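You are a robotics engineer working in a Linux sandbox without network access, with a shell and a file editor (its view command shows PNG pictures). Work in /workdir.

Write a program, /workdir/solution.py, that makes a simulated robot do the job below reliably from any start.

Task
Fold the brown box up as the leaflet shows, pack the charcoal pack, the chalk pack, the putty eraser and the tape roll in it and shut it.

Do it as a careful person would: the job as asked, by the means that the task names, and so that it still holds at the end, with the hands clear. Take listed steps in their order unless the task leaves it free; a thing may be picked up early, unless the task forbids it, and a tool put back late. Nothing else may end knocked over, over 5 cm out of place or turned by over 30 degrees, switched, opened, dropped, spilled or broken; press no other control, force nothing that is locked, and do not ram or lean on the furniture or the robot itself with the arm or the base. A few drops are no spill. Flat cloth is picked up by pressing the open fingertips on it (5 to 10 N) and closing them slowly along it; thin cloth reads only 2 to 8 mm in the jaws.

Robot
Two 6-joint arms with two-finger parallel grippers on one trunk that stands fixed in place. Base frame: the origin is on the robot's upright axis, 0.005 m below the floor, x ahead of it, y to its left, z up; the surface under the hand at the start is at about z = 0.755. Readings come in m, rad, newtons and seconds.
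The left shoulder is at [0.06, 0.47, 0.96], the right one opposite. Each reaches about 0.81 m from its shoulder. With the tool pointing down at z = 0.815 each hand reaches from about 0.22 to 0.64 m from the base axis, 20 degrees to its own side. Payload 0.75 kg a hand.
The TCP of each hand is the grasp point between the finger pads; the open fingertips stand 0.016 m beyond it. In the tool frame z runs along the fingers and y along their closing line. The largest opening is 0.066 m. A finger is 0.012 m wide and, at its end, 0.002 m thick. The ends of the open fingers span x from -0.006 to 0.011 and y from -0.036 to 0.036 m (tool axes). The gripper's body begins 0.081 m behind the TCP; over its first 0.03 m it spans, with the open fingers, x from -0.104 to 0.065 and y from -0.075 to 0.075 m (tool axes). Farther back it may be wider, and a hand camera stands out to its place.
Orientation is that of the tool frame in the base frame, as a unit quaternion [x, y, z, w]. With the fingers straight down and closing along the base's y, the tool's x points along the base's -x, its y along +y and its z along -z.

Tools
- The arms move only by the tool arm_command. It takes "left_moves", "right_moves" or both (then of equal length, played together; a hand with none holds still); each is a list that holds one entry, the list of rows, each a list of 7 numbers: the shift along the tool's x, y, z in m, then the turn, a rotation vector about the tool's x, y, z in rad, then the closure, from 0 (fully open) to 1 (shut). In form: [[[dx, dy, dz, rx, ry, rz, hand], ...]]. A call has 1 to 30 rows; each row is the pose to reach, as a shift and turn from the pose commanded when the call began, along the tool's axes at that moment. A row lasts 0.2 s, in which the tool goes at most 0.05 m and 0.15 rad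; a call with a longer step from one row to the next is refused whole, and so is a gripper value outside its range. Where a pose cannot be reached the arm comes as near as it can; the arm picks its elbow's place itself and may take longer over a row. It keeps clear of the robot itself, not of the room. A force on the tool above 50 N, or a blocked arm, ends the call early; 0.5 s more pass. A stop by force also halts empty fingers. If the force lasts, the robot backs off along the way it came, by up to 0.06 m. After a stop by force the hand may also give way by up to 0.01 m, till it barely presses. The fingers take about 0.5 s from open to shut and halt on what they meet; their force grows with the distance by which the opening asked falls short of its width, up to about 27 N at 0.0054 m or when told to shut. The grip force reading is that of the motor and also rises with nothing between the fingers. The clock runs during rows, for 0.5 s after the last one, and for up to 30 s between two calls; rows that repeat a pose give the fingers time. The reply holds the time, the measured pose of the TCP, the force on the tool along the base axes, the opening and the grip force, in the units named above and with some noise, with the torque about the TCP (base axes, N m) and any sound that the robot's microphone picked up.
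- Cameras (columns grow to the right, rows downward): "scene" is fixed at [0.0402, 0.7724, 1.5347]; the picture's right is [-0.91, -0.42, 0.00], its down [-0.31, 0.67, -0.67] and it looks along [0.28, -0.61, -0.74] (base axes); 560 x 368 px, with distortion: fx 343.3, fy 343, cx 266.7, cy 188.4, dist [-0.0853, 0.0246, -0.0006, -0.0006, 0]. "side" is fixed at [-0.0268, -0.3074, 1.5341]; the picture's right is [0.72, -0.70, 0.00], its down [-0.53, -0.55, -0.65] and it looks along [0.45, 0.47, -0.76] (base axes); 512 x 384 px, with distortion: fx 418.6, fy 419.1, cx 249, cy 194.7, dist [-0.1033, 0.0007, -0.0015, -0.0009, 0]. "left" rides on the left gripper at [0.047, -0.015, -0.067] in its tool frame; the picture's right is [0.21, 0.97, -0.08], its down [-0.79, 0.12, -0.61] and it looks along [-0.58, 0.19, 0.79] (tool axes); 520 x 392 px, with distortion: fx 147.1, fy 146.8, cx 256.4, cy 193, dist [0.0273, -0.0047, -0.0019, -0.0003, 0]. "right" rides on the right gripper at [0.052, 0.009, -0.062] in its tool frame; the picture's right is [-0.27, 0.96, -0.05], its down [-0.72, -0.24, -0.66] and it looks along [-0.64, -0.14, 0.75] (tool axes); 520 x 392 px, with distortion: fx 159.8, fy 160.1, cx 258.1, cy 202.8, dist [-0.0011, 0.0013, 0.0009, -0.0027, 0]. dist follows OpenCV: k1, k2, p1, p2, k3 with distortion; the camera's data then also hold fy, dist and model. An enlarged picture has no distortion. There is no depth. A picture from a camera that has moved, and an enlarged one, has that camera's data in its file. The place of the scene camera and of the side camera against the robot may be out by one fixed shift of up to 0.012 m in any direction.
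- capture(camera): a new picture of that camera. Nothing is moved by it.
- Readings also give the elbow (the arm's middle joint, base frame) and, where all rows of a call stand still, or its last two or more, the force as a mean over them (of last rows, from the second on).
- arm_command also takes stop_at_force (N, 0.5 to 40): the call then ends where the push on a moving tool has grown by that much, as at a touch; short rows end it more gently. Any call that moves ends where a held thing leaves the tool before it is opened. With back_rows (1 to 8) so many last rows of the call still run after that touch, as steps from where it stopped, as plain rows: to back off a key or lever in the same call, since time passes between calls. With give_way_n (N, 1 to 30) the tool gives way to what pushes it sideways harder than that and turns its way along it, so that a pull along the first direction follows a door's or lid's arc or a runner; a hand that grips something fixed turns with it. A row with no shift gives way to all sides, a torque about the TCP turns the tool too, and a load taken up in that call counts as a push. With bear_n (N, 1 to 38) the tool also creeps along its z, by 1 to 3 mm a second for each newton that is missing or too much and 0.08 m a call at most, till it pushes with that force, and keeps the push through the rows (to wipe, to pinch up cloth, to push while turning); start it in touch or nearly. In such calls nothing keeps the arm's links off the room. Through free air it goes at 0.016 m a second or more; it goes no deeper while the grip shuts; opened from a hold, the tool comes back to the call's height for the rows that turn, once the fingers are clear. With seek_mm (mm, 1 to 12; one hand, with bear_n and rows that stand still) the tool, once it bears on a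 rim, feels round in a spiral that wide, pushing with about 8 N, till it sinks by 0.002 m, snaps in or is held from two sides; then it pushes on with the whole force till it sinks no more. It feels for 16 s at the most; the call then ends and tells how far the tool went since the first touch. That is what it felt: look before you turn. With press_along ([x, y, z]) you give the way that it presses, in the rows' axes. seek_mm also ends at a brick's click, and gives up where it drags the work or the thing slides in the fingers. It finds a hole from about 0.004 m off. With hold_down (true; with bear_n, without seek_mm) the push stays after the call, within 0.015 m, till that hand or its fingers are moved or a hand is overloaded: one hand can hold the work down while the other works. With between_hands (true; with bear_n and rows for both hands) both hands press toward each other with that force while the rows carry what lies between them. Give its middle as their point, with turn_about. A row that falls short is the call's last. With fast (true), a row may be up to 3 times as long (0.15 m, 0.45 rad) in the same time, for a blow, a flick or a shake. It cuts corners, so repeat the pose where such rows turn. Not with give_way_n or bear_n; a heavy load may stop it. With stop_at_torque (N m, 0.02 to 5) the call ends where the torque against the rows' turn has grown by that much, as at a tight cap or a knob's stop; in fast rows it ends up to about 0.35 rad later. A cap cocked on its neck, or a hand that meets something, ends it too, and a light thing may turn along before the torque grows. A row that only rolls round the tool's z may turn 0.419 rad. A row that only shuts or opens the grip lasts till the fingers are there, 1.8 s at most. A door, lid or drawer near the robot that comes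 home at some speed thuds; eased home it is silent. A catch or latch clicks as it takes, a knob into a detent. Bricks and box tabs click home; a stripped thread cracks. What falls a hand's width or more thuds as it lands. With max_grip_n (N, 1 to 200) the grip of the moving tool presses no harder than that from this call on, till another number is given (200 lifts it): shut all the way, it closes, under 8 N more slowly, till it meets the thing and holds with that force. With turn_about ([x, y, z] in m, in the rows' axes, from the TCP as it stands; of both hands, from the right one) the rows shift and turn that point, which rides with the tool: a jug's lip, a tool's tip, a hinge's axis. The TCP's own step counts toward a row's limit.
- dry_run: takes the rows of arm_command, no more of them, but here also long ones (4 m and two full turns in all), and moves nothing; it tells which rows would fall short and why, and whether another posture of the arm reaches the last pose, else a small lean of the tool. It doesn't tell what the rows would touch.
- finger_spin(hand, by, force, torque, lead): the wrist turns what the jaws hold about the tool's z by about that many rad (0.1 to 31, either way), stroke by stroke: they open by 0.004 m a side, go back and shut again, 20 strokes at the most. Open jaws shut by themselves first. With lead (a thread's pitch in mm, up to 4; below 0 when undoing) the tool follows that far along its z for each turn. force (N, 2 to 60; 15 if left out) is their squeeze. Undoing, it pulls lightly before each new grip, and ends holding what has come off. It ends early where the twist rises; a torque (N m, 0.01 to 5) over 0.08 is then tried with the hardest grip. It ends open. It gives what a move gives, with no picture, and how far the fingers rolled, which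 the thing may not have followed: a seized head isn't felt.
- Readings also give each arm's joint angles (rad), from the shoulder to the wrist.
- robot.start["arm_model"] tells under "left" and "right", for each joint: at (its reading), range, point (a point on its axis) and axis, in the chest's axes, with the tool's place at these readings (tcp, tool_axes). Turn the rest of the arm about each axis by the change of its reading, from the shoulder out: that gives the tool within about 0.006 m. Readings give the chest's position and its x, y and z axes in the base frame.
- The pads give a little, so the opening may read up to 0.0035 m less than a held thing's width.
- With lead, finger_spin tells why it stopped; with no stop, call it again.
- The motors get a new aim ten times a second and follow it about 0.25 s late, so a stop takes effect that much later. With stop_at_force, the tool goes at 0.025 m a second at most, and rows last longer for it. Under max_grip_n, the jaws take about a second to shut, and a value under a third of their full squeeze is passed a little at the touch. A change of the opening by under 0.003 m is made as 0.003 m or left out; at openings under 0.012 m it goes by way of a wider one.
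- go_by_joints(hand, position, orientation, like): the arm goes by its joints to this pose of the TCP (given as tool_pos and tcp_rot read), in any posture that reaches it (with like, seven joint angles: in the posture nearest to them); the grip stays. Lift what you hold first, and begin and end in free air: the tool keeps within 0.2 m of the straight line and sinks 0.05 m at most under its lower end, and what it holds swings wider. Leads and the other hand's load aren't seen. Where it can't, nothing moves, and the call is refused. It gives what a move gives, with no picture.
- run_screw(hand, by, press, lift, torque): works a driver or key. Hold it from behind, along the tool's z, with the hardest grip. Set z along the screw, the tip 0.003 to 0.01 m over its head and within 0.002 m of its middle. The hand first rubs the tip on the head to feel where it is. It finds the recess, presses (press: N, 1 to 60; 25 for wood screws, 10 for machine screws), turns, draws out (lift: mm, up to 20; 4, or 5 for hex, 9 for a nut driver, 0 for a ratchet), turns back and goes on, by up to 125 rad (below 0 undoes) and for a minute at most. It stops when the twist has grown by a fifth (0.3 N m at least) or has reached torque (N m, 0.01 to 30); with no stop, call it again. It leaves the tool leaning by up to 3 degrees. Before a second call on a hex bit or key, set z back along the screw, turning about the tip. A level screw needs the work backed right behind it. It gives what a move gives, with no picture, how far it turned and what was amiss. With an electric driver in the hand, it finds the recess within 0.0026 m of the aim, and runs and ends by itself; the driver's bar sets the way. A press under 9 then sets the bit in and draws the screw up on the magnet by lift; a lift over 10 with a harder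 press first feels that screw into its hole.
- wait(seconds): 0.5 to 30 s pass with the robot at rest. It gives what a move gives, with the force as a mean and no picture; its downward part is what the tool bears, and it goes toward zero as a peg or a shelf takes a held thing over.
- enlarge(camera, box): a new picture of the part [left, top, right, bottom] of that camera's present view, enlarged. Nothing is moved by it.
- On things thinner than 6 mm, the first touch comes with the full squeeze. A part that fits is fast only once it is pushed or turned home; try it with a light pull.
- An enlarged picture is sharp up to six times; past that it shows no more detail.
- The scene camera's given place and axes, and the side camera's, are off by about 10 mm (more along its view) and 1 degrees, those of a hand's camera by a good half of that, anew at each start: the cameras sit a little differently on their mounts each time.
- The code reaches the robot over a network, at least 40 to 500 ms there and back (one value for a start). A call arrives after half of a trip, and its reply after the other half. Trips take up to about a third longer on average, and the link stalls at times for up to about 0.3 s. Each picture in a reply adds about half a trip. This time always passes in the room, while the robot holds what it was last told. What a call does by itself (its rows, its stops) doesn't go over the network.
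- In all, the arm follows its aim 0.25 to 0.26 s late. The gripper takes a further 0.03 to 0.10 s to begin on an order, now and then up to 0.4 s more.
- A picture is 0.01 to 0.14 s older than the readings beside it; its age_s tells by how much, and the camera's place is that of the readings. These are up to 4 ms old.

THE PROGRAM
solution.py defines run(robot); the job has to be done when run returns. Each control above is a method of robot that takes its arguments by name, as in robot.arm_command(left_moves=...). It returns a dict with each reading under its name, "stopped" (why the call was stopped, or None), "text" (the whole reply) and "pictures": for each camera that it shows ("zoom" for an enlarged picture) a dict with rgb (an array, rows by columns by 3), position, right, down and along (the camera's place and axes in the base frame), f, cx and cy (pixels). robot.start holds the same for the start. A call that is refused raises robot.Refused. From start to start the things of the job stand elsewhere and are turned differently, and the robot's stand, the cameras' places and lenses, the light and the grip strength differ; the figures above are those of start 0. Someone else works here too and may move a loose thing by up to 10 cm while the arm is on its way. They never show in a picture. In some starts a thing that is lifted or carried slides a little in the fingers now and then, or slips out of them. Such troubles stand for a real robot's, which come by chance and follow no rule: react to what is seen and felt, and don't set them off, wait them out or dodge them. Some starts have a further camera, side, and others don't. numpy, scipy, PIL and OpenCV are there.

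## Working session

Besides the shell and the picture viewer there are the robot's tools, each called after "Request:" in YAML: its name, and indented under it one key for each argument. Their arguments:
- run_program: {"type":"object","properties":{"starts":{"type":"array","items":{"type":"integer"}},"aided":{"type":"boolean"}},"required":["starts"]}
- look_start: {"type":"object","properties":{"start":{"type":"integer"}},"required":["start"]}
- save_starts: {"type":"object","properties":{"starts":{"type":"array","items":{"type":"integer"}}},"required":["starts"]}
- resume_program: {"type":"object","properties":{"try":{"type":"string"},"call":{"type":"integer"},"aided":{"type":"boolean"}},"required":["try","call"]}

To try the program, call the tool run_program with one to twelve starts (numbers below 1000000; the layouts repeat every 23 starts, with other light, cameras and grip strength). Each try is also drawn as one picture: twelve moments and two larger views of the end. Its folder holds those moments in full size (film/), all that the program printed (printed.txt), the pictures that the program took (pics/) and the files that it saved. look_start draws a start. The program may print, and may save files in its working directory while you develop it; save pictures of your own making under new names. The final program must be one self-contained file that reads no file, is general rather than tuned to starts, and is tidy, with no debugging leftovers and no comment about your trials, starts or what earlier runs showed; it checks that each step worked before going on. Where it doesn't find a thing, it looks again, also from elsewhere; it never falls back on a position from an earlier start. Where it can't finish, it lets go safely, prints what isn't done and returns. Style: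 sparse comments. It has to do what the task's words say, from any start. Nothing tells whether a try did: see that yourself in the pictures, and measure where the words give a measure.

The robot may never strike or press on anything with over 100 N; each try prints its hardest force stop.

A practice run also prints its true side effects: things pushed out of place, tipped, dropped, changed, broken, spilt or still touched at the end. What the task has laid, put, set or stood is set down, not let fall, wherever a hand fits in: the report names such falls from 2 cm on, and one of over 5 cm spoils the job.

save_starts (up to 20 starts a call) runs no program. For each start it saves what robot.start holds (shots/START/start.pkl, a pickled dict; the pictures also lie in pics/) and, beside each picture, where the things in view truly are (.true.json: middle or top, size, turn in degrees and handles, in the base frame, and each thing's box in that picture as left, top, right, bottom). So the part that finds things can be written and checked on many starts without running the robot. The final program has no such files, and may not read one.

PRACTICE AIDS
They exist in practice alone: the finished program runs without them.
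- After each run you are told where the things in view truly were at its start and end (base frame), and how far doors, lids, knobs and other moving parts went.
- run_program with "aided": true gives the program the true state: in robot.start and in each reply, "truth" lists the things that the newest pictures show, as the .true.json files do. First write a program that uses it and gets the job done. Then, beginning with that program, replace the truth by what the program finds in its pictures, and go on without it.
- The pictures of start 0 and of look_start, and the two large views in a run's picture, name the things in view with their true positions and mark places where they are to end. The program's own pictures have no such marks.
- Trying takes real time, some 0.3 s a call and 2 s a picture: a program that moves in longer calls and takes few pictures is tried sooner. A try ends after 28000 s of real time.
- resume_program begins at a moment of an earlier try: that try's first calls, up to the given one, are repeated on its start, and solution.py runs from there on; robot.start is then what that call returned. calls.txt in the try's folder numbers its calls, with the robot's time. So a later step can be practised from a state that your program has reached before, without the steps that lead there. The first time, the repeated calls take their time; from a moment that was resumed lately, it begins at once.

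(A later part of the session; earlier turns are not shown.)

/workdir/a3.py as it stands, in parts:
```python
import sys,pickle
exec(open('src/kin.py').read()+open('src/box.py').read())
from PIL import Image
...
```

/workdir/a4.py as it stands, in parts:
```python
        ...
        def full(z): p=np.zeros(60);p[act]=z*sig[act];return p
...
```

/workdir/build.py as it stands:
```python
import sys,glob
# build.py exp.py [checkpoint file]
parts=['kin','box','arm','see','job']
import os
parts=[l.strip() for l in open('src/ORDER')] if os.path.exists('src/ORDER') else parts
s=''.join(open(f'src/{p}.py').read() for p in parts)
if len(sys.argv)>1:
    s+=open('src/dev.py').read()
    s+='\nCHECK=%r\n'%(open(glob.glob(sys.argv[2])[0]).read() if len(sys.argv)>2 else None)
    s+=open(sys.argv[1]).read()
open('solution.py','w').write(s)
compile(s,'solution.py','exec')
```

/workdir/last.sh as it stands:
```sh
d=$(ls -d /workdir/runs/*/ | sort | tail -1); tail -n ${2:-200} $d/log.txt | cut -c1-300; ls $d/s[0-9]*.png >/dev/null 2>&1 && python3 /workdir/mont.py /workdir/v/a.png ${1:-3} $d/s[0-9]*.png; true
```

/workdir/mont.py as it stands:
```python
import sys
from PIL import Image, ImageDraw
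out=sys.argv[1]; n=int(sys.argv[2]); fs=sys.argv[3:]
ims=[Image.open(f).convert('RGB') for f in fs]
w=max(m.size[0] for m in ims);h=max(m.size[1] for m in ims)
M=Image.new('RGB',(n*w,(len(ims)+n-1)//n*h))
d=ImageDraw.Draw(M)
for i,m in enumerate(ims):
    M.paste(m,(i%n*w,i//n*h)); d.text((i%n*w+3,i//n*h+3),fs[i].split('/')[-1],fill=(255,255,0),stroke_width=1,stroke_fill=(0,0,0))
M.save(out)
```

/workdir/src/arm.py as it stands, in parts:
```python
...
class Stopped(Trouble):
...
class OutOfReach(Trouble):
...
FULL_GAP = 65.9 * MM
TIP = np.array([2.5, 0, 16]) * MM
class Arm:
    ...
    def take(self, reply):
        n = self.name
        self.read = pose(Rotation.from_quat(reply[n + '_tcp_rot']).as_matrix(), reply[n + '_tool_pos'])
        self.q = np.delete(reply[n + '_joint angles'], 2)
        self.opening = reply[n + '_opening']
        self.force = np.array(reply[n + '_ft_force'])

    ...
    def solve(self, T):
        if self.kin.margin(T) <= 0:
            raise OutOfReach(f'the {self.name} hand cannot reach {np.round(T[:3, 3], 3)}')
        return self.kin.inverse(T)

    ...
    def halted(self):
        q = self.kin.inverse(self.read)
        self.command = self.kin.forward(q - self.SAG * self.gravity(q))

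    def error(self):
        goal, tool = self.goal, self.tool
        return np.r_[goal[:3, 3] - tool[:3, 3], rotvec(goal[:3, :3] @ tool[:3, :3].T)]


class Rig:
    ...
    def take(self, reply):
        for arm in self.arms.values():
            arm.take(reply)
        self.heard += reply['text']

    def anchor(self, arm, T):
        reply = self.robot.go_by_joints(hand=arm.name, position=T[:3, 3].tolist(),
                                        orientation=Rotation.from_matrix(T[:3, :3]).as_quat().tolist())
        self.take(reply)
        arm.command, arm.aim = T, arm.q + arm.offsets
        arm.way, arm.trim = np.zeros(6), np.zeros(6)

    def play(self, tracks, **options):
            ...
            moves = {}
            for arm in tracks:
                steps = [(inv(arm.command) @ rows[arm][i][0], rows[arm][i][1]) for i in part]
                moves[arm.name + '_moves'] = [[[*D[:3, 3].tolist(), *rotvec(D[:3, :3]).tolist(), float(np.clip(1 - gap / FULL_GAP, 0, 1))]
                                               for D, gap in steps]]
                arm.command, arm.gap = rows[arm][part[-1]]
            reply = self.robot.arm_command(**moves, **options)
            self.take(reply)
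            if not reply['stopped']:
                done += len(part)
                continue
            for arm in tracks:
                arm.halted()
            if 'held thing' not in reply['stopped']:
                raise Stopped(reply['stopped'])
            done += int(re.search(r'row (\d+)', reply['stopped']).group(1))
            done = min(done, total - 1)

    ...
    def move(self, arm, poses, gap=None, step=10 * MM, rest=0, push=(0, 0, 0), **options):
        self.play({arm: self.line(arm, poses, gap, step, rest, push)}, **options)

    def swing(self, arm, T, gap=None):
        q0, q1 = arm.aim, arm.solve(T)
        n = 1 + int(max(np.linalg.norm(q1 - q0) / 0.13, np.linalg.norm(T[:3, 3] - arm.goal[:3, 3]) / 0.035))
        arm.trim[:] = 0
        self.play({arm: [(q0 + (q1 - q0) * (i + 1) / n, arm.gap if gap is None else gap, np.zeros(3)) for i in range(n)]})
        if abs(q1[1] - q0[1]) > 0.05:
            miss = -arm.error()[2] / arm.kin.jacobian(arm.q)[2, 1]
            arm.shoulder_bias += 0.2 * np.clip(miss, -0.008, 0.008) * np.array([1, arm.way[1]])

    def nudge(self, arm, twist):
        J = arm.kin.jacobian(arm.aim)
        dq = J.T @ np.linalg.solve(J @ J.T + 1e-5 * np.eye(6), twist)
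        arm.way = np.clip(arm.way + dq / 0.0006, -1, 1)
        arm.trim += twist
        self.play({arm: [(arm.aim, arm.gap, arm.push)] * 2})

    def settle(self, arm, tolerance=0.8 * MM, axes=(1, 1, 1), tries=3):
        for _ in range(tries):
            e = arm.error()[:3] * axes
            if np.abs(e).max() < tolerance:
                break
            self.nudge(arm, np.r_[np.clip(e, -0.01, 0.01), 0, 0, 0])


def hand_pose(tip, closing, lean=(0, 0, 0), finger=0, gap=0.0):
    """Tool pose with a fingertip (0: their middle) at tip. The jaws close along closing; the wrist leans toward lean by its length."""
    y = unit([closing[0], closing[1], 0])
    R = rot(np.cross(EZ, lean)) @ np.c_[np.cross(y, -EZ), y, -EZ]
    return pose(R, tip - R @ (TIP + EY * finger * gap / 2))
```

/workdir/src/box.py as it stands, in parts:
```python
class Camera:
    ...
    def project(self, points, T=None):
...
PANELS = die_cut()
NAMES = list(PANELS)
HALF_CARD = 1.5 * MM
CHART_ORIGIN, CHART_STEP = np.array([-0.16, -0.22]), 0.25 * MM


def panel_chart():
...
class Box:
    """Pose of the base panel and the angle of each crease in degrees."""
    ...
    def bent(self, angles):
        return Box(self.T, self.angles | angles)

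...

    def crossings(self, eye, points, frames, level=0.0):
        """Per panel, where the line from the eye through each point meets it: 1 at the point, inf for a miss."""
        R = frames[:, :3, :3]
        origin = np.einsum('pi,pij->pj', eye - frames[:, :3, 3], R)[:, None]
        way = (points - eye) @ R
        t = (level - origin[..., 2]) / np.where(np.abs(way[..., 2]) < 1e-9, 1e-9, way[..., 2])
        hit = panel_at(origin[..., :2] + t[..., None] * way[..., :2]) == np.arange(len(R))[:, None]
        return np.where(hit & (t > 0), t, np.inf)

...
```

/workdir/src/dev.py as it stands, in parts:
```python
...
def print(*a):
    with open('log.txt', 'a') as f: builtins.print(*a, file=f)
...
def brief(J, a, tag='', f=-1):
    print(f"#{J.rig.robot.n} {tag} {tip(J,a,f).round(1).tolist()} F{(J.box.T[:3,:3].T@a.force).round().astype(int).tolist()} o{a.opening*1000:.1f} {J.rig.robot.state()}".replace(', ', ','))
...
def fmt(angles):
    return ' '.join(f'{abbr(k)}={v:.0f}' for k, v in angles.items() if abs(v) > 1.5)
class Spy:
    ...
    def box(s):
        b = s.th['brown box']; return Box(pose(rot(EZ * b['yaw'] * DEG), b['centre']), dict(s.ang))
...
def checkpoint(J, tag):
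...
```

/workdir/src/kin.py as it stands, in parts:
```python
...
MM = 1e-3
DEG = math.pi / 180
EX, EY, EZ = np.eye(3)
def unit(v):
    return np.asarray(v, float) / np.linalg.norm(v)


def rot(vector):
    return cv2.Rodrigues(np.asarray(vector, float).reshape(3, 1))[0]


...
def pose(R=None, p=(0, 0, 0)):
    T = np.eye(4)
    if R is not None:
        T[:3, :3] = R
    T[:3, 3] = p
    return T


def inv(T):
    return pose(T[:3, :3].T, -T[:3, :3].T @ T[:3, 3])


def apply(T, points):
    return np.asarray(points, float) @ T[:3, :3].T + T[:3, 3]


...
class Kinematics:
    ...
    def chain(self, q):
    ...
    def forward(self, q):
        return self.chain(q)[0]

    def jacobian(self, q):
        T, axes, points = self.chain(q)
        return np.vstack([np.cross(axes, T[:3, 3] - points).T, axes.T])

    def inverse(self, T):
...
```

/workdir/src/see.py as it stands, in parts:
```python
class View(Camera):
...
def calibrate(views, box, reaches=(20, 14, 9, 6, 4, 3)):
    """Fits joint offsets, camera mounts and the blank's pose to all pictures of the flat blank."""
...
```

```bash
cd /workdir && printf 'kin\nbox\narm\nsee\nplan\njob\n' > src/ORDER && python3 - <<'E'
s=open('src/box.py').read()
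s=s.replace('''    def crossings(self''','''    def crease(self, name, along=0.0):
        """Frame on a crease: x into the parent panel, z out of its inner face; the panel folds about +y."""
        parent, point, axis, _ = PANELS[name]
        return self.frames()[NAMES.index(parent)] @ pose(np.c_[np.cross(axis, EZ), axis, EZ], point + np.abs(axis) * along * MM)

    def crossings(self''')
s=s.replace("HALF_CARD = 1.5 * MM\n","""HALF_CARD = 1.5 * MM
PANEL_LOW = np.array([np.r_[PANELS[n][3].min(0), -HALF_CARD] for n in NAMES])
PANEL_HIGH = np.array([np.r_[PANELS[n][3].max(0), HALF_CARD] for n in NAMES])
""")
open('src/box.py','w').write(s)
s=open('src/arm.py').read()
s=s.replace("""            if not reply['stopped']:
                done""","""            if 'out of reach' in reply['text']:
                for arm in tracks:
                    arm.halted()
                raise Stopped('a hand fell short of its path')
            if not reply['stopped']:
                done""")
a=s.index("    def swing"); b=s.index("    def nudge")
s=s[:a]+'''    def swing(self, arm, postures, gap=None):
        track, q0 = [], arm.aim
        for q1 in postures:
            shift = np.linalg.norm((arm.kin.forward(q1) - arm.kin.forward(q0))[:3, 3])
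            n = 1 + int(max(np.linalg.norm(q1 - q0) / 0.13, shift / 0.035))
            track += [(q0 + (q1 - q0) * (i + 1) / n, arm.gap if gap is None else gap, np.zeros(3)) for i in range(n)]
            q0, swept = q1, abs(q1[1] - q0[1])
        arm.trim = np.zeros(6)
        self.play({arm: track})
        if swept > 0.05:
            miss = -arm.error()[2] / arm.kin.jacobian(arm.q)[2, 1]
            arm.shoulder_bias += 0.2 * np.clip(miss, -0.008, 0.008) * np.array([1, arm.way[1]])

'''+s[b:]
s=s.replace("def settle(self, arm, tolerance","def settle(self, arm, tolerance")
open('src/arm.py','w').write(s)
E
cat > src/plan.py <<'E'


def hand_spheres():
    """x, y, z, radius in the tool frame, and how far each moves along y with the finger gap."""
    spheres = []
    for depth, r in ((1, 1), (8, 2.5), (17, 4), (28, 6), (42, 8), (58, 11), (76, 15)):
        for x in (-2.3 - min(0.384 * depth, 26) + r, 7.3 + min(0.23 * depth, 16) - r):
            spheres += [(x, f * (0.123 * depth + r), 16 - depth, r, f * 500) for f in (-1, 1)]
    spheres += [(x, y, -96, 16, 0) for x in (-16, 16) for y in (-60, -36, -12, 12, 36, 60)]
    spheres += [(-52, 0, -108, 20, 0), (-90, 0, -112, 31, 0), (52, 0, -73, 17, 0)] + [(0, 0, z, 38, 0) for z in (-135, -168, -200)]
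    return np.array(spheres) * MM


SPHERES = hand_spheres()
FINGER_ENDS, FINGERS = 12, 28
TRUNK_FRONT, TRUNK_TOP = 0.19, 0.86


def solid_distance(frames, low, high, points):
    local = (points - frames[:, None, :3, 3]) @ frames[:, :3, :3]
    return np.linalg.norm(np.maximum(np.maximum(low[:, None] - local, local - high[:, None]), 0), axis=2).min(0)


def raised(T, height):
    return pose(None, EZ * height * MM) @ T


def backed(T, distance):
    return T @ pose(None, -EZ * distance * MM)


class Mover:
    """Moves the arms clear of the table, the trunk, the box, the things and each other."""

    def __init__(self, robot):
        self.rig = Rig(robot)
        self.left, self.right = self.rig.left, self.rig.right
        self.box = None
        self.things = {}
        self.far_limit = 0.63

    def other(self, arm):
        return self.right if arm is self.left else self.left

    @property
    def table(self):
        return self.box.T[2, 3] - HALF_CARD

    @staticmethod
    def shape(arm, q, gap):
        T, _, joints = arm.kin.chain(q)
        hand = apply(T, SPHERES[:, :3] + np.outer(SPHERES[:, 4] * gap, EY))
        forearm = joints[3] + np.outer(np.linspace(0.1, 1, 8), joints[2] - joints[3])
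        return np.vstack([hand, forearm]), np.r_[SPHERES[:, 3], np.full(8, 0.046)]

    def clearance_test(self, arm, touching=False, box=None, beside=None):
        """Gives the least distance of a posture from all obstacles. When touching, the fingers may meet box and table."""
        other = self.other(arm)
        there, radii = self.shape(other, other.aim if beside is None else beside, FULL_GAP)
        frames = (box or self.box).frames()
        things = np.array([t.T for t in self.things.values()] + [pose()])
        sizes = np.array([t.size for t in self.things.values()] + [np.zeros(3)]) / 2
        ends, fingers = (FINGER_ENDS, FINGERS) if touching else (0, 0)

        def clearance(q, gap):
            P, r = self.shape(arm, q, gap)
            height = P[:, 2] - self.table
            return min((height - r)[ends:].min() + 0.01 * touching,
                       (np.hypot(np.maximum(P[:, 0] - TRUNK_FRONT, 0), np.maximum(P[:, 2] - TRUNK_TOP, 0)) - r).min(),
                       (self.far_limit + 0.25 * height - P[:, 0] - r).min(),
                       (np.linalg.norm(P[:, None] - there, axis=2) - r[:, None] - radii).min() - 0.02,
                       (solid_distance(frames, PANEL_LOW, PANEL_HIGH, P[fingers:]) - r[fingers:]).min(),
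                       (solid_distance(things, -sizes, sizes, P[ends:]) - r[ends:]).min())
        return clearance

    def ease(self, arm, poses, gap, clearance):
        """1 if the arm gets through these poses with room to spare, below 0 if it does not."""
        score, last = 1.0, None
        for T in poses:
            margin = arm.kin.margin(T)
            if margin < 0.08:
                return -1.0
            q = arm.kin.inverse(T)
            if last is not None and np.abs(q - last).max() > 1.6:
                return -1.0
            score, last = min(score, (margin - 0.08) / 0.25, clearance(q, gap) / 0.012), q
        return score

    def choose(self, arm, options, poses_of, gap=FULL_GAP, box=None):
        """options: (cost, option). Picks the cheapest one whose poses the arm gets through easily."""
        clearance = self.clearance_test(arm, True, box)
        best, best_value = None, -np.inf
        for cost, option in sorted(options, key=lambda o: o[0]):
            if 1 - cost <= best_value:
                break
            score = self.ease(arm, poses_of(option), gap, clearance)
            if score > 0 and score - cost > best_value:
                best, best_value = option, score - cost
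        if best is None:
            raise OutOfReach(f'no posture of the {arm.name} arm suits this step')
        return best

    def home(self, arm):
        return hand_pose(arm.kin.shoulder + [0.2, 0.17 * arm.kin.sense, 0.13], EY)

    def travel(self, arm, T, gap=None):
        gap = arm.gap if gap is None else gap
        clearance, wide = self.clearance_test(arm), max(gap, arm.gap)
        q0, q1 = arm.aim, arm.solve(T)
        needed = min(0.02, clearance(q0, wide) - 0.002, clearance(q1, wide) - 0.002)

        def free(route):
            for a, b in zip([q0] + route, route):
                n = 2 + int(np.linalg.norm((b - a) * [1, 1, 1, 0.5, 0.5, 0.3]) / 0.03)
                if any(clearance(a + (b - a) * i / n, wide) < needed for i in range(1, n + 1)):
                    return False
            return True

        home = self.home(arm)
        detours = [[]]
        for level in (0.08, 0.13, 0.2, 0.3, 0.35):
            ups = [raised(X, max(0, self.table + level - X[2, 3]) / MM) for X in (arm.goal, T)]
            detours += [ups[:1], ups[1:], ups]
        detours += [[home]] + [[d[0], home, d[1]] for d in detours if len(d) == 2]
        for detour in detours:
            if all(arm.kin.margin(X) > 0.03 for X in detour):
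                route = [arm.kin.inverse(X) for X in detour] + [q1]
                if free(route):
                    return self.rig.swing(arm, route, gap)
        raise OutOfReach(f'the {arm.name} arm finds no free way')

    def park(self, arm):
        self.travel(arm, self.home(arm), FULL_GAP)

    def approach(self, arm, T, gap, distance=55, short=8):
        self.travel(arm, raised(T, distance), gap)
        self.rig.move(arm, [raised(T, short)])
        self.rig.settle(arm, axes=(1, 1, 0.5))
        self.rig.move(arm, [T], step=3 * MM)

    def rise(self, arm, height=60):
        self.rig.move(arm, [raised(arm.goal, height)])

    @staticmethod
    def toward_shoulder(arm, point):
        return unit((arm.kin.shoulder - point) * [1, 1, 0])

    def leaning(self, arm, tip, turn=0.0, least=0.0, way=None):
        """Fingertips at tip, the wrist leaning toward the shoulder as little as the reach allows; turn rolls the hand."""
        way = self.toward_shoulder(arm, tip) if way is None else way
        for lean in np.arange(least, 76, 1.5):
            R = hand_pose(tip, np.cross(way, EZ), way * lean * DEG)[:3, :3] @ rot(EZ * turn * DEG)
            T = pose(R, tip - R @ TIP)
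            if np.linalg.norm(T[:3, 3] - R[:, 2] * arm.kin.HAND - arm.kin.shoulder) < 0.586:
                break
        return T
E
cat > src/job.py <<'E'


class Stance:
    """Hand poses across a crease: x into the parent panel, z up from it (mm), roll toward the parent (degrees)."""

    def __init__(self, name, along, flip, tilt):
        self.name, self.along, self.flip, self.tilt = name, along, flip, tilt

    def at(self, box, x, z, roll, gap, finger=1):
        R = rot(EY * roll * DEG) @ rot(EX * self.tilt * DEG) @ np.c_[self.flip * EY, self.flip * EX, -EZ]
        tip = TIP + (EY * finger * self.flip * gap / 2 - EX * 4.8 * np.sign(self.tilt * self.flip)) * MM
        return box.crease(self.name, self.along) @ pose(R, np.array([x, 0, z]) * MM - R @ tip)

    def gripping(self, box, radius, angle, lag=3):
        return self.at(box, -radius * math.cos(angle * DEG), radius * math.sin(angle * DEG), angle + lag - 90, 0)


def stances(name, places):
    return [(abs(along) / 300 + abs(tilt) / 60, Stance(name, along, flip, tilt))
            for along in places for flip in (1, -1) for tilt in (0, 10, -10, 20, -20, 30, -30)]


def endwise(box, name, along, end, radius, angle, flip):
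    """Hand pose that holds a panel by one end, the fingers lying along the crease."""
    R = rot(EY * angle * DEG)
    y, z = flip * R[:, 2], -end * EY
    tool = np.c_[np.cross(y, z), y, z]
    return box.crease(name, along) @ pose(tool, -R[:, 0] * radius * MM - tool @ TIP)


class Job(Mover):
    def __init__(self, robot):
        super().__init__(robot)
        self.fixed = {n: View(p, shift=np.zeros(6)) for n, p in robot.start['pictures'].items() if n in ('scene', 'side')}
        self.keeps = 0.58

    def snapshot(self, arm):
        return View(self.rig.robot.capture(camera=arm.name)['pictures'][arm.name], arm)

    def at(self, u, v, w=0):
        return apply(self.box.T, np.array([u, v, w]) * MM)

    def way(self, u, v, w=0):
        return self.box.T[:3, :3] @ [u, v, w]

    def expect(self, angles):
        self.box = self.box.bent(angles)

    def dwell(self, seconds):
        self.rig.take(self.rig.robot.wait(seconds=seconds))

    def wake(self):
        for arm in (self.left, self.right):
            self.rig.anchor(arm, pose(np.diag([-1., 1, -1]), arm.read[:3, 3] + 0.01 * EZ))
        self.park(self.right)

    def survey(self):
        views = list(self.fixed.values())
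        for arm, stations in ((self.left, ((0, 100, 150, 0, 0, 0), (-20, 120, 110, -80, 0, 30), (0, 0, 110, -90, -30, 0), (-30, -40, 120, -30, 0, -30),
                                           (0, 40, 110, 30, 20, 10), (-20, 130, 110, 80, -30, -10), (0, -60, 120, 60, -10, 30))),
                              (self.right, ((-40, -200, 140, 0, -20, -20), (0, -180, 110, 60, -35, 0), (-60, -150, 110, 120, 0, -35), (-20, -220, 140, 90, 0, 0)))):
            for u, v, w, turn, lu, lv in stations:
                T = hand_pose(self.at(u, v, w), rot(EZ * turn * DEG) @ self.way(0, 1), self.way(lu, lv) * DEG)
                while arm.kin.margin(T) < 0.15:
                    T[:2, 3] += 0.01 * unit((arm.kin.shoulder - T[:3, 3])[:2])
                self.travel(arm, T, FULL_GAP)
                views.append(self.snapshot(arm))
            self.park(arm)
        calibrate(views, self.box)
        return views

    def lever(self, name, edge, slant=0.0):
        """Raises a panel off the table: one fingertip pins the crease, the other clamps the cut edge, and the hand rolls."""
        arm, rig, press = self.left, self.rig, -14 * EZ
        x, _, z = apply(inv(self.box.crease(name)), edge) / MM
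        gap = 5.5 - x + min(z / 6, 3)
        start = -2.5 + slant
        options = [(cost + (55 - roll) / 40, (s, roll)) for cost, s in stances(name, (0, 35, -35, 70, -70)) for roll in (55, 45, 35)]
        s, roll = self.choose(arm, options, lambda o: [o[0].at(self.box, 3, z, t, gap) for z, t in ((60, 0), (2, 0), (2, o[1] / 2), (12, o[1]))])
        self.approach(arm, s.at(self.box, 3, 1.5, start, gap), gap * MM)
        rig.move(arm, [arm.goal], push=press, rest=1)
        rig.move(arm, [s.at(self.box, 3, 1.5, start, gap - 2.5)], (gap - 12) * MM, push=press, rest=3, max_grip_n=9)
        held = arm.opening / MM
        caught = held > gap - 9
        if caught:
            rig.move(arm, [s.at(self.box, 3, 1.5, roll, held - 3)], (held - 14) * MM, step=5 * MM, push=press, rest=12)
            rig.move(arm, [s.at(self.box, 3, 1.5, roll - 12, held - 3)], step=5 * MM, push=press)
        rig.move(arm, [s.at(self.box, 3, 3, roll - 15 if caught else 0, gap + 4)], (gap + 4) * MM, rest=1)
        rig.move(arm, [s.at(self.box, 3, z, 0, gap + 4) for z in (6, 75)])
        return roll + 6 if caught else 0

    def fork(self, name):
        arm, rig = self.left, self.rig
        angle = self.box.angles[name]
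        options = [(cost + abs(lean - 15) / 30, (s, lean)) for cost, s in stances(name, (0, 35, -35, 70, -70))
                   for lean in (5, 10, 15, 20) if angle + lean > 58]
        s, lean = self.choose(arm, options, lambda o: [o[0].at(self.box, 2, z, -o[1], 42) for z in (70, 12)]
                              + [o[0].gripping(self.box, 16, a) for a in (100, 134)], 30 * MM)
        self.approach(arm, s.at(self.box, 2, 14, -lean, 42), 42 * MM)
        x = 1.5 - 11 * math.tan((lean + 2) * DEG)
        gaps = np.array([30, 24, 18, 14, 10, 6, 3, 0])
        rig.move(arm, [s.at(self.box, x, 11, -lean, max(g, 3)) for g in gaps], gaps * MM, step=2 * MM, rest=2, max_grip_n=22)
        return s

    def raise_side(self, side):
        name, arm, rig = ('side', side), self.left, self.rig
        while self.box.angles[name] < 41:
            gain = self.lever(name, self.box.point(name, side * 136.5, 0))
            self.expect({name: 0.53 * (self.box.angles[name] + gain)})
            self.look([name])
        s = self.fork(name)
        rig.move(arm, [s.gripping(self.box, 11.5, a, 5) for a in (85, 100, 115, 125, 135)], step=5 * MM)
        self.dwell(10)
        rig.move(arm, [s.gripping(self.box, 11.5, a, 0) for a in (120, 100, 86)], step=5 * MM)
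        rig.move(arm, [arm.goal], 36 * MM, rest=2)
        self.rise(arm, 70)
        self.expect({name: 135 * self.keeps})
        self.look([name])

    def hold_down(self, arm, spots, beside, force=10):
        """Presses the open fingertips on one of the spots, clear of the postures that the other arm is to go through."""
        tests = [self.clearance_test(arm, True, beside=q) for q in beside]
        poses = [self.leaning(arm, p, least=least) for p in spots for least in (15, 30, 40)]
        T = max(poses, key=lambda T: self.ease(arm, [T, raised(T, 50)], FULL_GAP, lambda q, gap: min(t(q, gap) for t in tests)))
        self.approach(arm, T, FULL_GAP)
        self.rig.move(arm, [T], push=-force * EZ, rest=1)

    def turn_ear(self, name, spots):
        arm, rig, side = self.left, self.rig, name[1]
        end = side * (1 if name[0] == 'back ear' else -1)
        first, most = self.box.angles[name], min(86 / self.keeps, 155)

        def held(angle, flip, lift=0):
            return endwise(self.box, name, side * (8 + lift), end, 35, angle, flip)

        flip = self.choose(arm, [(0, 1), (0, -1)], lambda f: [held(first, f, 50)] + [held(a, f) for a in np.linspace(first, most, 5)], 20 * MM)
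        self.park(arm)
        self.hold_down(self.right, spots, [arm.solve(held(a, flip)) for a in np.linspace(first, most, 5)])
        self.approach(arm, held(first, flip), 24 * MM, 45, 18)
        rig.move(arm, [arm.goal], 0, rest=4, max_grip_n=15)
        rig.move(arm, [held(a, flip) for a in np.linspace(first, most, 16)])
        self.dwell(10)
        rest = most * self.keeps
        rig.move(arm, [held(a, flip) for a in np.linspace(most, rest + 3, 7)])
        rig.move(arm, [arm.goal], 22 * MM, rest=2)
        self.rise(arm, 55)
        self.rise(self.right, 50)
        self.expect({name: rest})
        self.park(self.right)
        self.look([name, ('side', side)])
E
cat >> src/dev.py <<'E'
class Thing:
    def __init__(s, T, size): s.T, s.size = T, size
ITEMS = {'charcoal pack': 'charcoal pack', 'chalk pack': 'chalk pack', 'putty eraser': 'putty eraser', 'tape roll': 'tape roll'}
def true_things(J):
    spy = J.rig.robot
    J.things = {k: Thing(pose(rot(EZ * spy.th[k]['yaw'] * DEG), spy.th[k]['centre']), np.array(spy.th[k]['size'])) for k in ITEMS if k in spy.th}
def true_look(J, names=(), *a, **k):
    spy = J.rig.robot; pics = {}; spy.seen = {}
    for cam in ('left', 'right'): pics[cam] = spy.capture(camera=cam)['pictures'][cam]; spy.seen.update(spy.fresh)
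    for cam, c in J.fixed.items():
        Q = J.at(0, 40, 40); x, y = c.project(Q); h = 0.27 / np.linalg.norm(Q - c.T[:3, 3]) * c.focal[0]; H, W = c.rgb.shape[:2]
        pics[cam] = spy.enlarge(camera=cam, box=[max(0, int(x - h)), max(0, int(y - h * .8)), min(W, int(x + h)), min(H, int(y + h * .8))])['pictures']['zoom']; spy.seen.update(spy.fresh)
    guess = J.box; z = J.box.T[2, 3]
    J.box = Box(spy.box().T, guess.angles | spy.seen); J.box.T[2, 3] = z; true_things(J)
    pickle.dump(dict(pics=pics, T=J.box.T, angles=J.box.angles, guess=(guess.T, guess.angles), names=list(names), th=spy.th,
                     arms={a.name: (a.q, a.offsets, a.mount, a.opening) for a in J.rig.arms.values()}, fixed={n: (c.given, c.shift) for n, c in J.fixed.items()}), open(f'look{spy.n:04d}.pkl', 'wb'))
    print(f"#{spy.n} LOOK {(J.box.T[:2,3]*1000).round().astype(int).tolist()} {spy.th['brown box']['yaw']:.0f} {fmt(spy.seen)}")
def traced(J):
    play = Rig.play
    def f(s, tracks, **k):
        import sys
        fr = sys._getframe(1)
        while fr.f_code.co_name in ('move', 'swing', 'nudge', 'settle'): fr = fr.f_back
        try: play(s, tracks, **k)
        finally:
            if fr.f_code.co_name not in QUIET:
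                for a in tracks: brief(J, a, f"{fr.f_code.co_name}:{fr.f_lineno-fr.f_code.co_firstlineno} {a.name[0]} e{(J.box.T[:3,:3].T@a.error()[:3]*1000).round().astype(int).tolist()} g{s.robot.last[a.name+'_grip_force']:.0f}", 0)
    Rig.play = f
QUIET = {'travel', 'approach', 'rise'}
E
cat > src/e2.py <<'E'
Job.look=true_look
def experiment(J,rig,L,R,spy):
    J.left,J.right,J.things,J.far_limit,J.keeps=L,R,{},0.63,0.58
    traced(J);QUIET.add('lever')
    J.look()
    fork=J.fork
    def carry(name):
        s=fork(name)
        if name[1]<0:
            goal=pose(None,[0.405,0.23,J.box.T[2,3]]); rig.move(L,[s.gripping(J.box,11.5,85)]); J.box=Box(goal,J.box.angles); rig.move(L,[s.gripping(J.box,11.5,85)],step=8*MM)
        return s
    J.fork=carry
    try: J.raise_side(-1)
    finally: del J.fork
    J.raise_side(1)
    checkpoint(J,'sides')
    for s in (-1,1):
        J.turn_ear(('front ear',s),[J.at(u,v,1.5) for u in (-45,0,45) for v in (-172,)])
    checkpoint(J,'ears')
E
python3 build.py src/e2.py 'runs/013*/ck_d.txt'
```

```text
(no output)
```

Request:
resume_program:
  try: "013_start2"
  call: 39
  aided: true

```text
start 2: the program ran to its end; ended at 298 s after 104 calls; force stops 0; side effects: none; picture: runs/017_start2/film.png
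truly, at the start (base frame, m): brown box middle [0.425, 0.055, 0.745], turned -12.0 degrees; charcoal pack middle [0.48, -0.273, 0.76], turned 85.0 degrees; brown box inside top [0.426, 0.057, 0.746], turned -12.0 degrees; chalk pack middle [0.393, -0.245, 0.76], turned -92.0 degrees; putty eraser middle [0.332, -0.24, 0.759], turned -142.0 degrees; tape roll middle [0.276, -0.197, 0.76], turned 174.0 degrees; brown box left side middle [0.314, 0.078, 0.745], turned to 0.0 degrees (shut 90.0, open 0.0); brown box left front ear middle [0.289, -0.041, 0.745], turned to -0.0 degrees (shut 90.0, open 0.0); brown box front wall middle [0.401, -0.062, 0.745], turned to -0.0 degrees (shut 90.0, open 0.0); brown box wall top middle [0.396, -0.087, 0.745], turned to 0.0 degrees (shut 90.0, open 0.0); brown box inner wall middle [0.391, -0.112, 0.745], turned to 0.0 degrees (shut 90.0, open 0.0); brown box left back ear middle [0.338, 0.194, 0.745], turned to 0.0 degrees (shut 90.0, open 0.0); brown box back wall middle [0.45, 0.172, 0.745], turned to -0.0 degrees (shut 90.0, open 0.0); brown box right side middle [0.537, 0.032, 0.745], turned to 0.0 degrees (shut 90.0, open 0.0); red drape middle [0.322, -0.421, 0.762], its own corners [[0.293, -0.4, 0.744], [0.235, -0.459, 0.76], [0.382, -0.494, 0.744], [0.361, -0.339, 0.744]], 28% lying open; brown box right front ear middle [0.512, -0.087, 0.745], turned to -0.0 degrees (shut 90.0, open 0.0)
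truly, at the end (base frame, m): brown box middle [0.411, 0.231, 0.745], turned 0.0 degrees; charcoal pack middle [0.48, -0.273, 0.76], turned 85.0 degrees; brown box inside top [0.411, 0.233, 0.746], turned 0.0 degrees; chalk pack middle [0.393, -0.245, 0.76], turned -92.0 degrees; putty eraser middle [0.332, -0.24, 0.759], turned -142.0 degrees; tape roll middle [0.276, -0.197, 0.76], turned 174.0 degrees; brown box inner wall middle [0.411, 0.061, 0.745], turned to 0.0 degrees (shut 90.0, open 0.0); brown box left front ear middle [0.316, 0.11, 0.767], turned to -1.1 degrees (shut 90.0, open 0.0); brown box wall top middle [0.411, 0.086, 0.745], turned to 0.0 degrees (shut 90.0, open 0.0); brown box front wall middle [0.411, 0.112, 0.745], turned to 0.2 degrees (shut 90.0, open 0.0); brown box right front ear middle [0.507, 0.11, 0.767], turned to -1.1 degrees (shut 90.0, open 0.0); brown box left side middle [0.316, 0.231, 0.767], turned to 80.9 degrees (shut 90.0, open 0.0); brown box right side middle [0.506, 0.231, 0.767], turned to 81.7 degrees (shut 90.0, open 0.0); narrow green board middle [0.378, -0.236, 0.747], turned -105.0 degrees; brown box left back ear middle [0.316, 0.35, 0.767], turned to -1.1 degrees (shut 90.0, open 0.0); brown box back wall middle [0.411, 0.351, 0.745], turned to 0.0 degrees (shut 90.0, open 0.0)
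truly, parts that move: brown box left side turns from 90 (shut) to 0 (open) degrees: 0 at the start, 0 to 136.8 on the way, 80.9 at the end; brown box left front ear turns from 90 (shut) to 0 (open) degrees: -0 at the start, -3.3 to -0 on the way, -1.1 at the end; brown box front wall turns from 90 (shut) to 0 (open) degrees: -0 at the start, -0 to 0.2 on the way, 0.2 at the end; brown box wall top turns from 90 (shut) to 0 (open) degrees: 0 at the start, 0 to 0 on the way, 0 at the end; brown box inner wall turns from 90 (shut) to 0 (open) degrees: 0 at the start, 0 to 0 on the way, 0 at the end; brown box left back ear turns from 90 (shut) to 0 (open) degrees: 0 at the start, -3.5 to 0 on the way, -1.1 at the end; brown box back wall turns from 90 (shut) to 0 (open) degrees: -0 at the start, -0 to 0.8 on the way, 0 at the end; brown box right side turns from 90 (shut) to 0 (open) degrees: 0 at the start, 0 to 137.5 on the way, 81.7 at the end
```

```bash
cd /workdir && ./last.sh 2
```

```text
#43 LOOK [404, 165] -9 
#56 LOOK [406, 164] -9 s-=32
#69 LOOK [408, 163] -9 s-=46
#73 fork:10 l e[0,0,-1] g4 [-94.4,34.7,11.9] F[-11,7,8] o4.3 box [413,163,745] -9 t0 s-=66
#74 carry:3 l e[-1,1,-1] g4 [-91.7,34.4,12.9] F[-11,7,5] o4.7 box [413,163,745] -9 t0 s-=78
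#75 carry:3 l e[0,1,-2] g22 [-92.6,33.8,13.7] F[10,-11,-7] o2.5 box [405,225,746] -2 t1 s-=84
#76 raise_side:7 l e[0,0,-2] g22 [-83.0,35.1,9.8] F[-15,5,7] o2.2 box [405,230,746] 0 t1 s-=137 fe-=-2 be-=-2
#78 raise_side:9 l e[0,0,-2] g22 [-92.5,34.9,13.1] F[9,-7,-4] o2.2 box [406,230,745] 0 t0 s-=86
#79 raise_side:10 l e[0,0,-2] g0 [-92.4,34.9,13.1] F[1,-1,0] o36.0 box [406,230,745] 0 t0 s-=81
#84 LOOK [406, 230] 0 s-=81
#100 LOOK [404, 230] 0 s+=29 s-=81
#112 LOOK [402, 231] -1 s+=29 s-=81
#125 LOOK [407, 232] -1 s+=48 s-=81
#132 fork:10 l e[-1,3,-5] g22 [96.3,36.8,16.6] F[23,-11,-3] o2.2 box [408,230,745] -1 t0 s-=81 s+=72
#133 raise_side:7 l e[-1,1,-3] g22 [83.9,38.6,12.0] F[5,-1,7] o2.2 box [414,231,745] 0 t0 s-=81 s+=137 fe+=-3 be+=-3
#135 raise_side:9 l e[-3,1,-5] g22 [95.2,38.2,17.3] F[-16,9,5] o2.2 box [411,231,745] 0 t0 s-=81 s+=87
#136 raise_side:10 l e[-3,2,-5] g0 [95.4,38.1,17.3] F[7,-3,0] o36.0 box [411,231,745] 0 t0 s-=81 s+=82
#141 LOOK [411, 231] 0 s+=82 s-=81
CHECKPOINT sides call 141
 File "solution.py", line 745, in approach
    self.rig.move(arm, [raised(T, short)])
    ~~~~~~~~~~~~~^^^^^^^^^^^^^^^^^^^^^^^^^
  File "solution.py", line 425, in move
    self.play({arm: self.line(arm, poses, gap, step, rest, push)}, **options)
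                    ~~~~~~~~~^^^^^^^^^^^^^^^^^^^^^^^^^^^^^^^^^^^
  File "solution.py", line 420, in line
    track += [(arm.solve(blend(A, B, (i + 1) / n)), now + (g - now) * (i + 1) / n, push) for i in range(n)]
               ~~~~~~~~~^^^^^^^^^^^^^^^^^^^^^^^^^^
  File "solution.py", line 335, in solve
    raise OutOfReach(f'the {self.name} hand cannot reach {np.round(T[:3, 3], 3)}')
<run_path>.OutOfReach: the right hand cannot reach [0.4 0.1 0.8]

CHECKPOINT end call 143
```

```bash
cd /workdir && ls && wc -l src/* && cat src/ORDER && cat build.py && cat last.sh
```

```text
a1.py
a2.py
a3.py
a4.py
a5.py
a6.py
a7.py
a8.py
a9.py
build.py
d2.py
dump.py
fits.pkl
last.sh
lib.py
mont.py
pics
rect.py
runs
shots
solution.py
src
start0
top.py
v
    6 src/ORDER
  192 src/arm.py
  168 src/box.py
  128 src/dev.py
   39 src/e1.py
   19 src/e2.py
   38 src/e3.py
  150 src/job.py
   99 src/kin.py
  156 src/plan.py
  149 src/see.py
 1144 total
kin
box
arm
see
plan
job
import sys,glob
# build.py exp.py [checkpoint file]
parts=['kin','box','arm','see','job']
import os
parts=[l.strip() for l in open('src/ORDER')] if os.path.exists('src/ORDER') else parts
s=''.join(open(f'src/{p}.py').read() for p in parts)
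if len(sys.argv)>1:
    s+=open('src/dev.py').read()
    s+='\nCHECK=%r\n'%(open(glob.glob(sys.argv[2])[0]).read() if len(sys.argv)>2 else None)
    s+=open(sys.argv[1]).read()
open('solution.py','w').write(s)
compile(s,'solution.py','exec')
d=$(ls -d /workdir/runs/*/ | sort | tail -1); tail -n ${2:-200} $d/log.txt | cut -c1-300; ls $d/s[0-9]*.png >/dev/null 2>&1 && python3 /workdir/mont.py /workdir/v/a.png ${1:-3} $d/s[0-9]*.png; true
```

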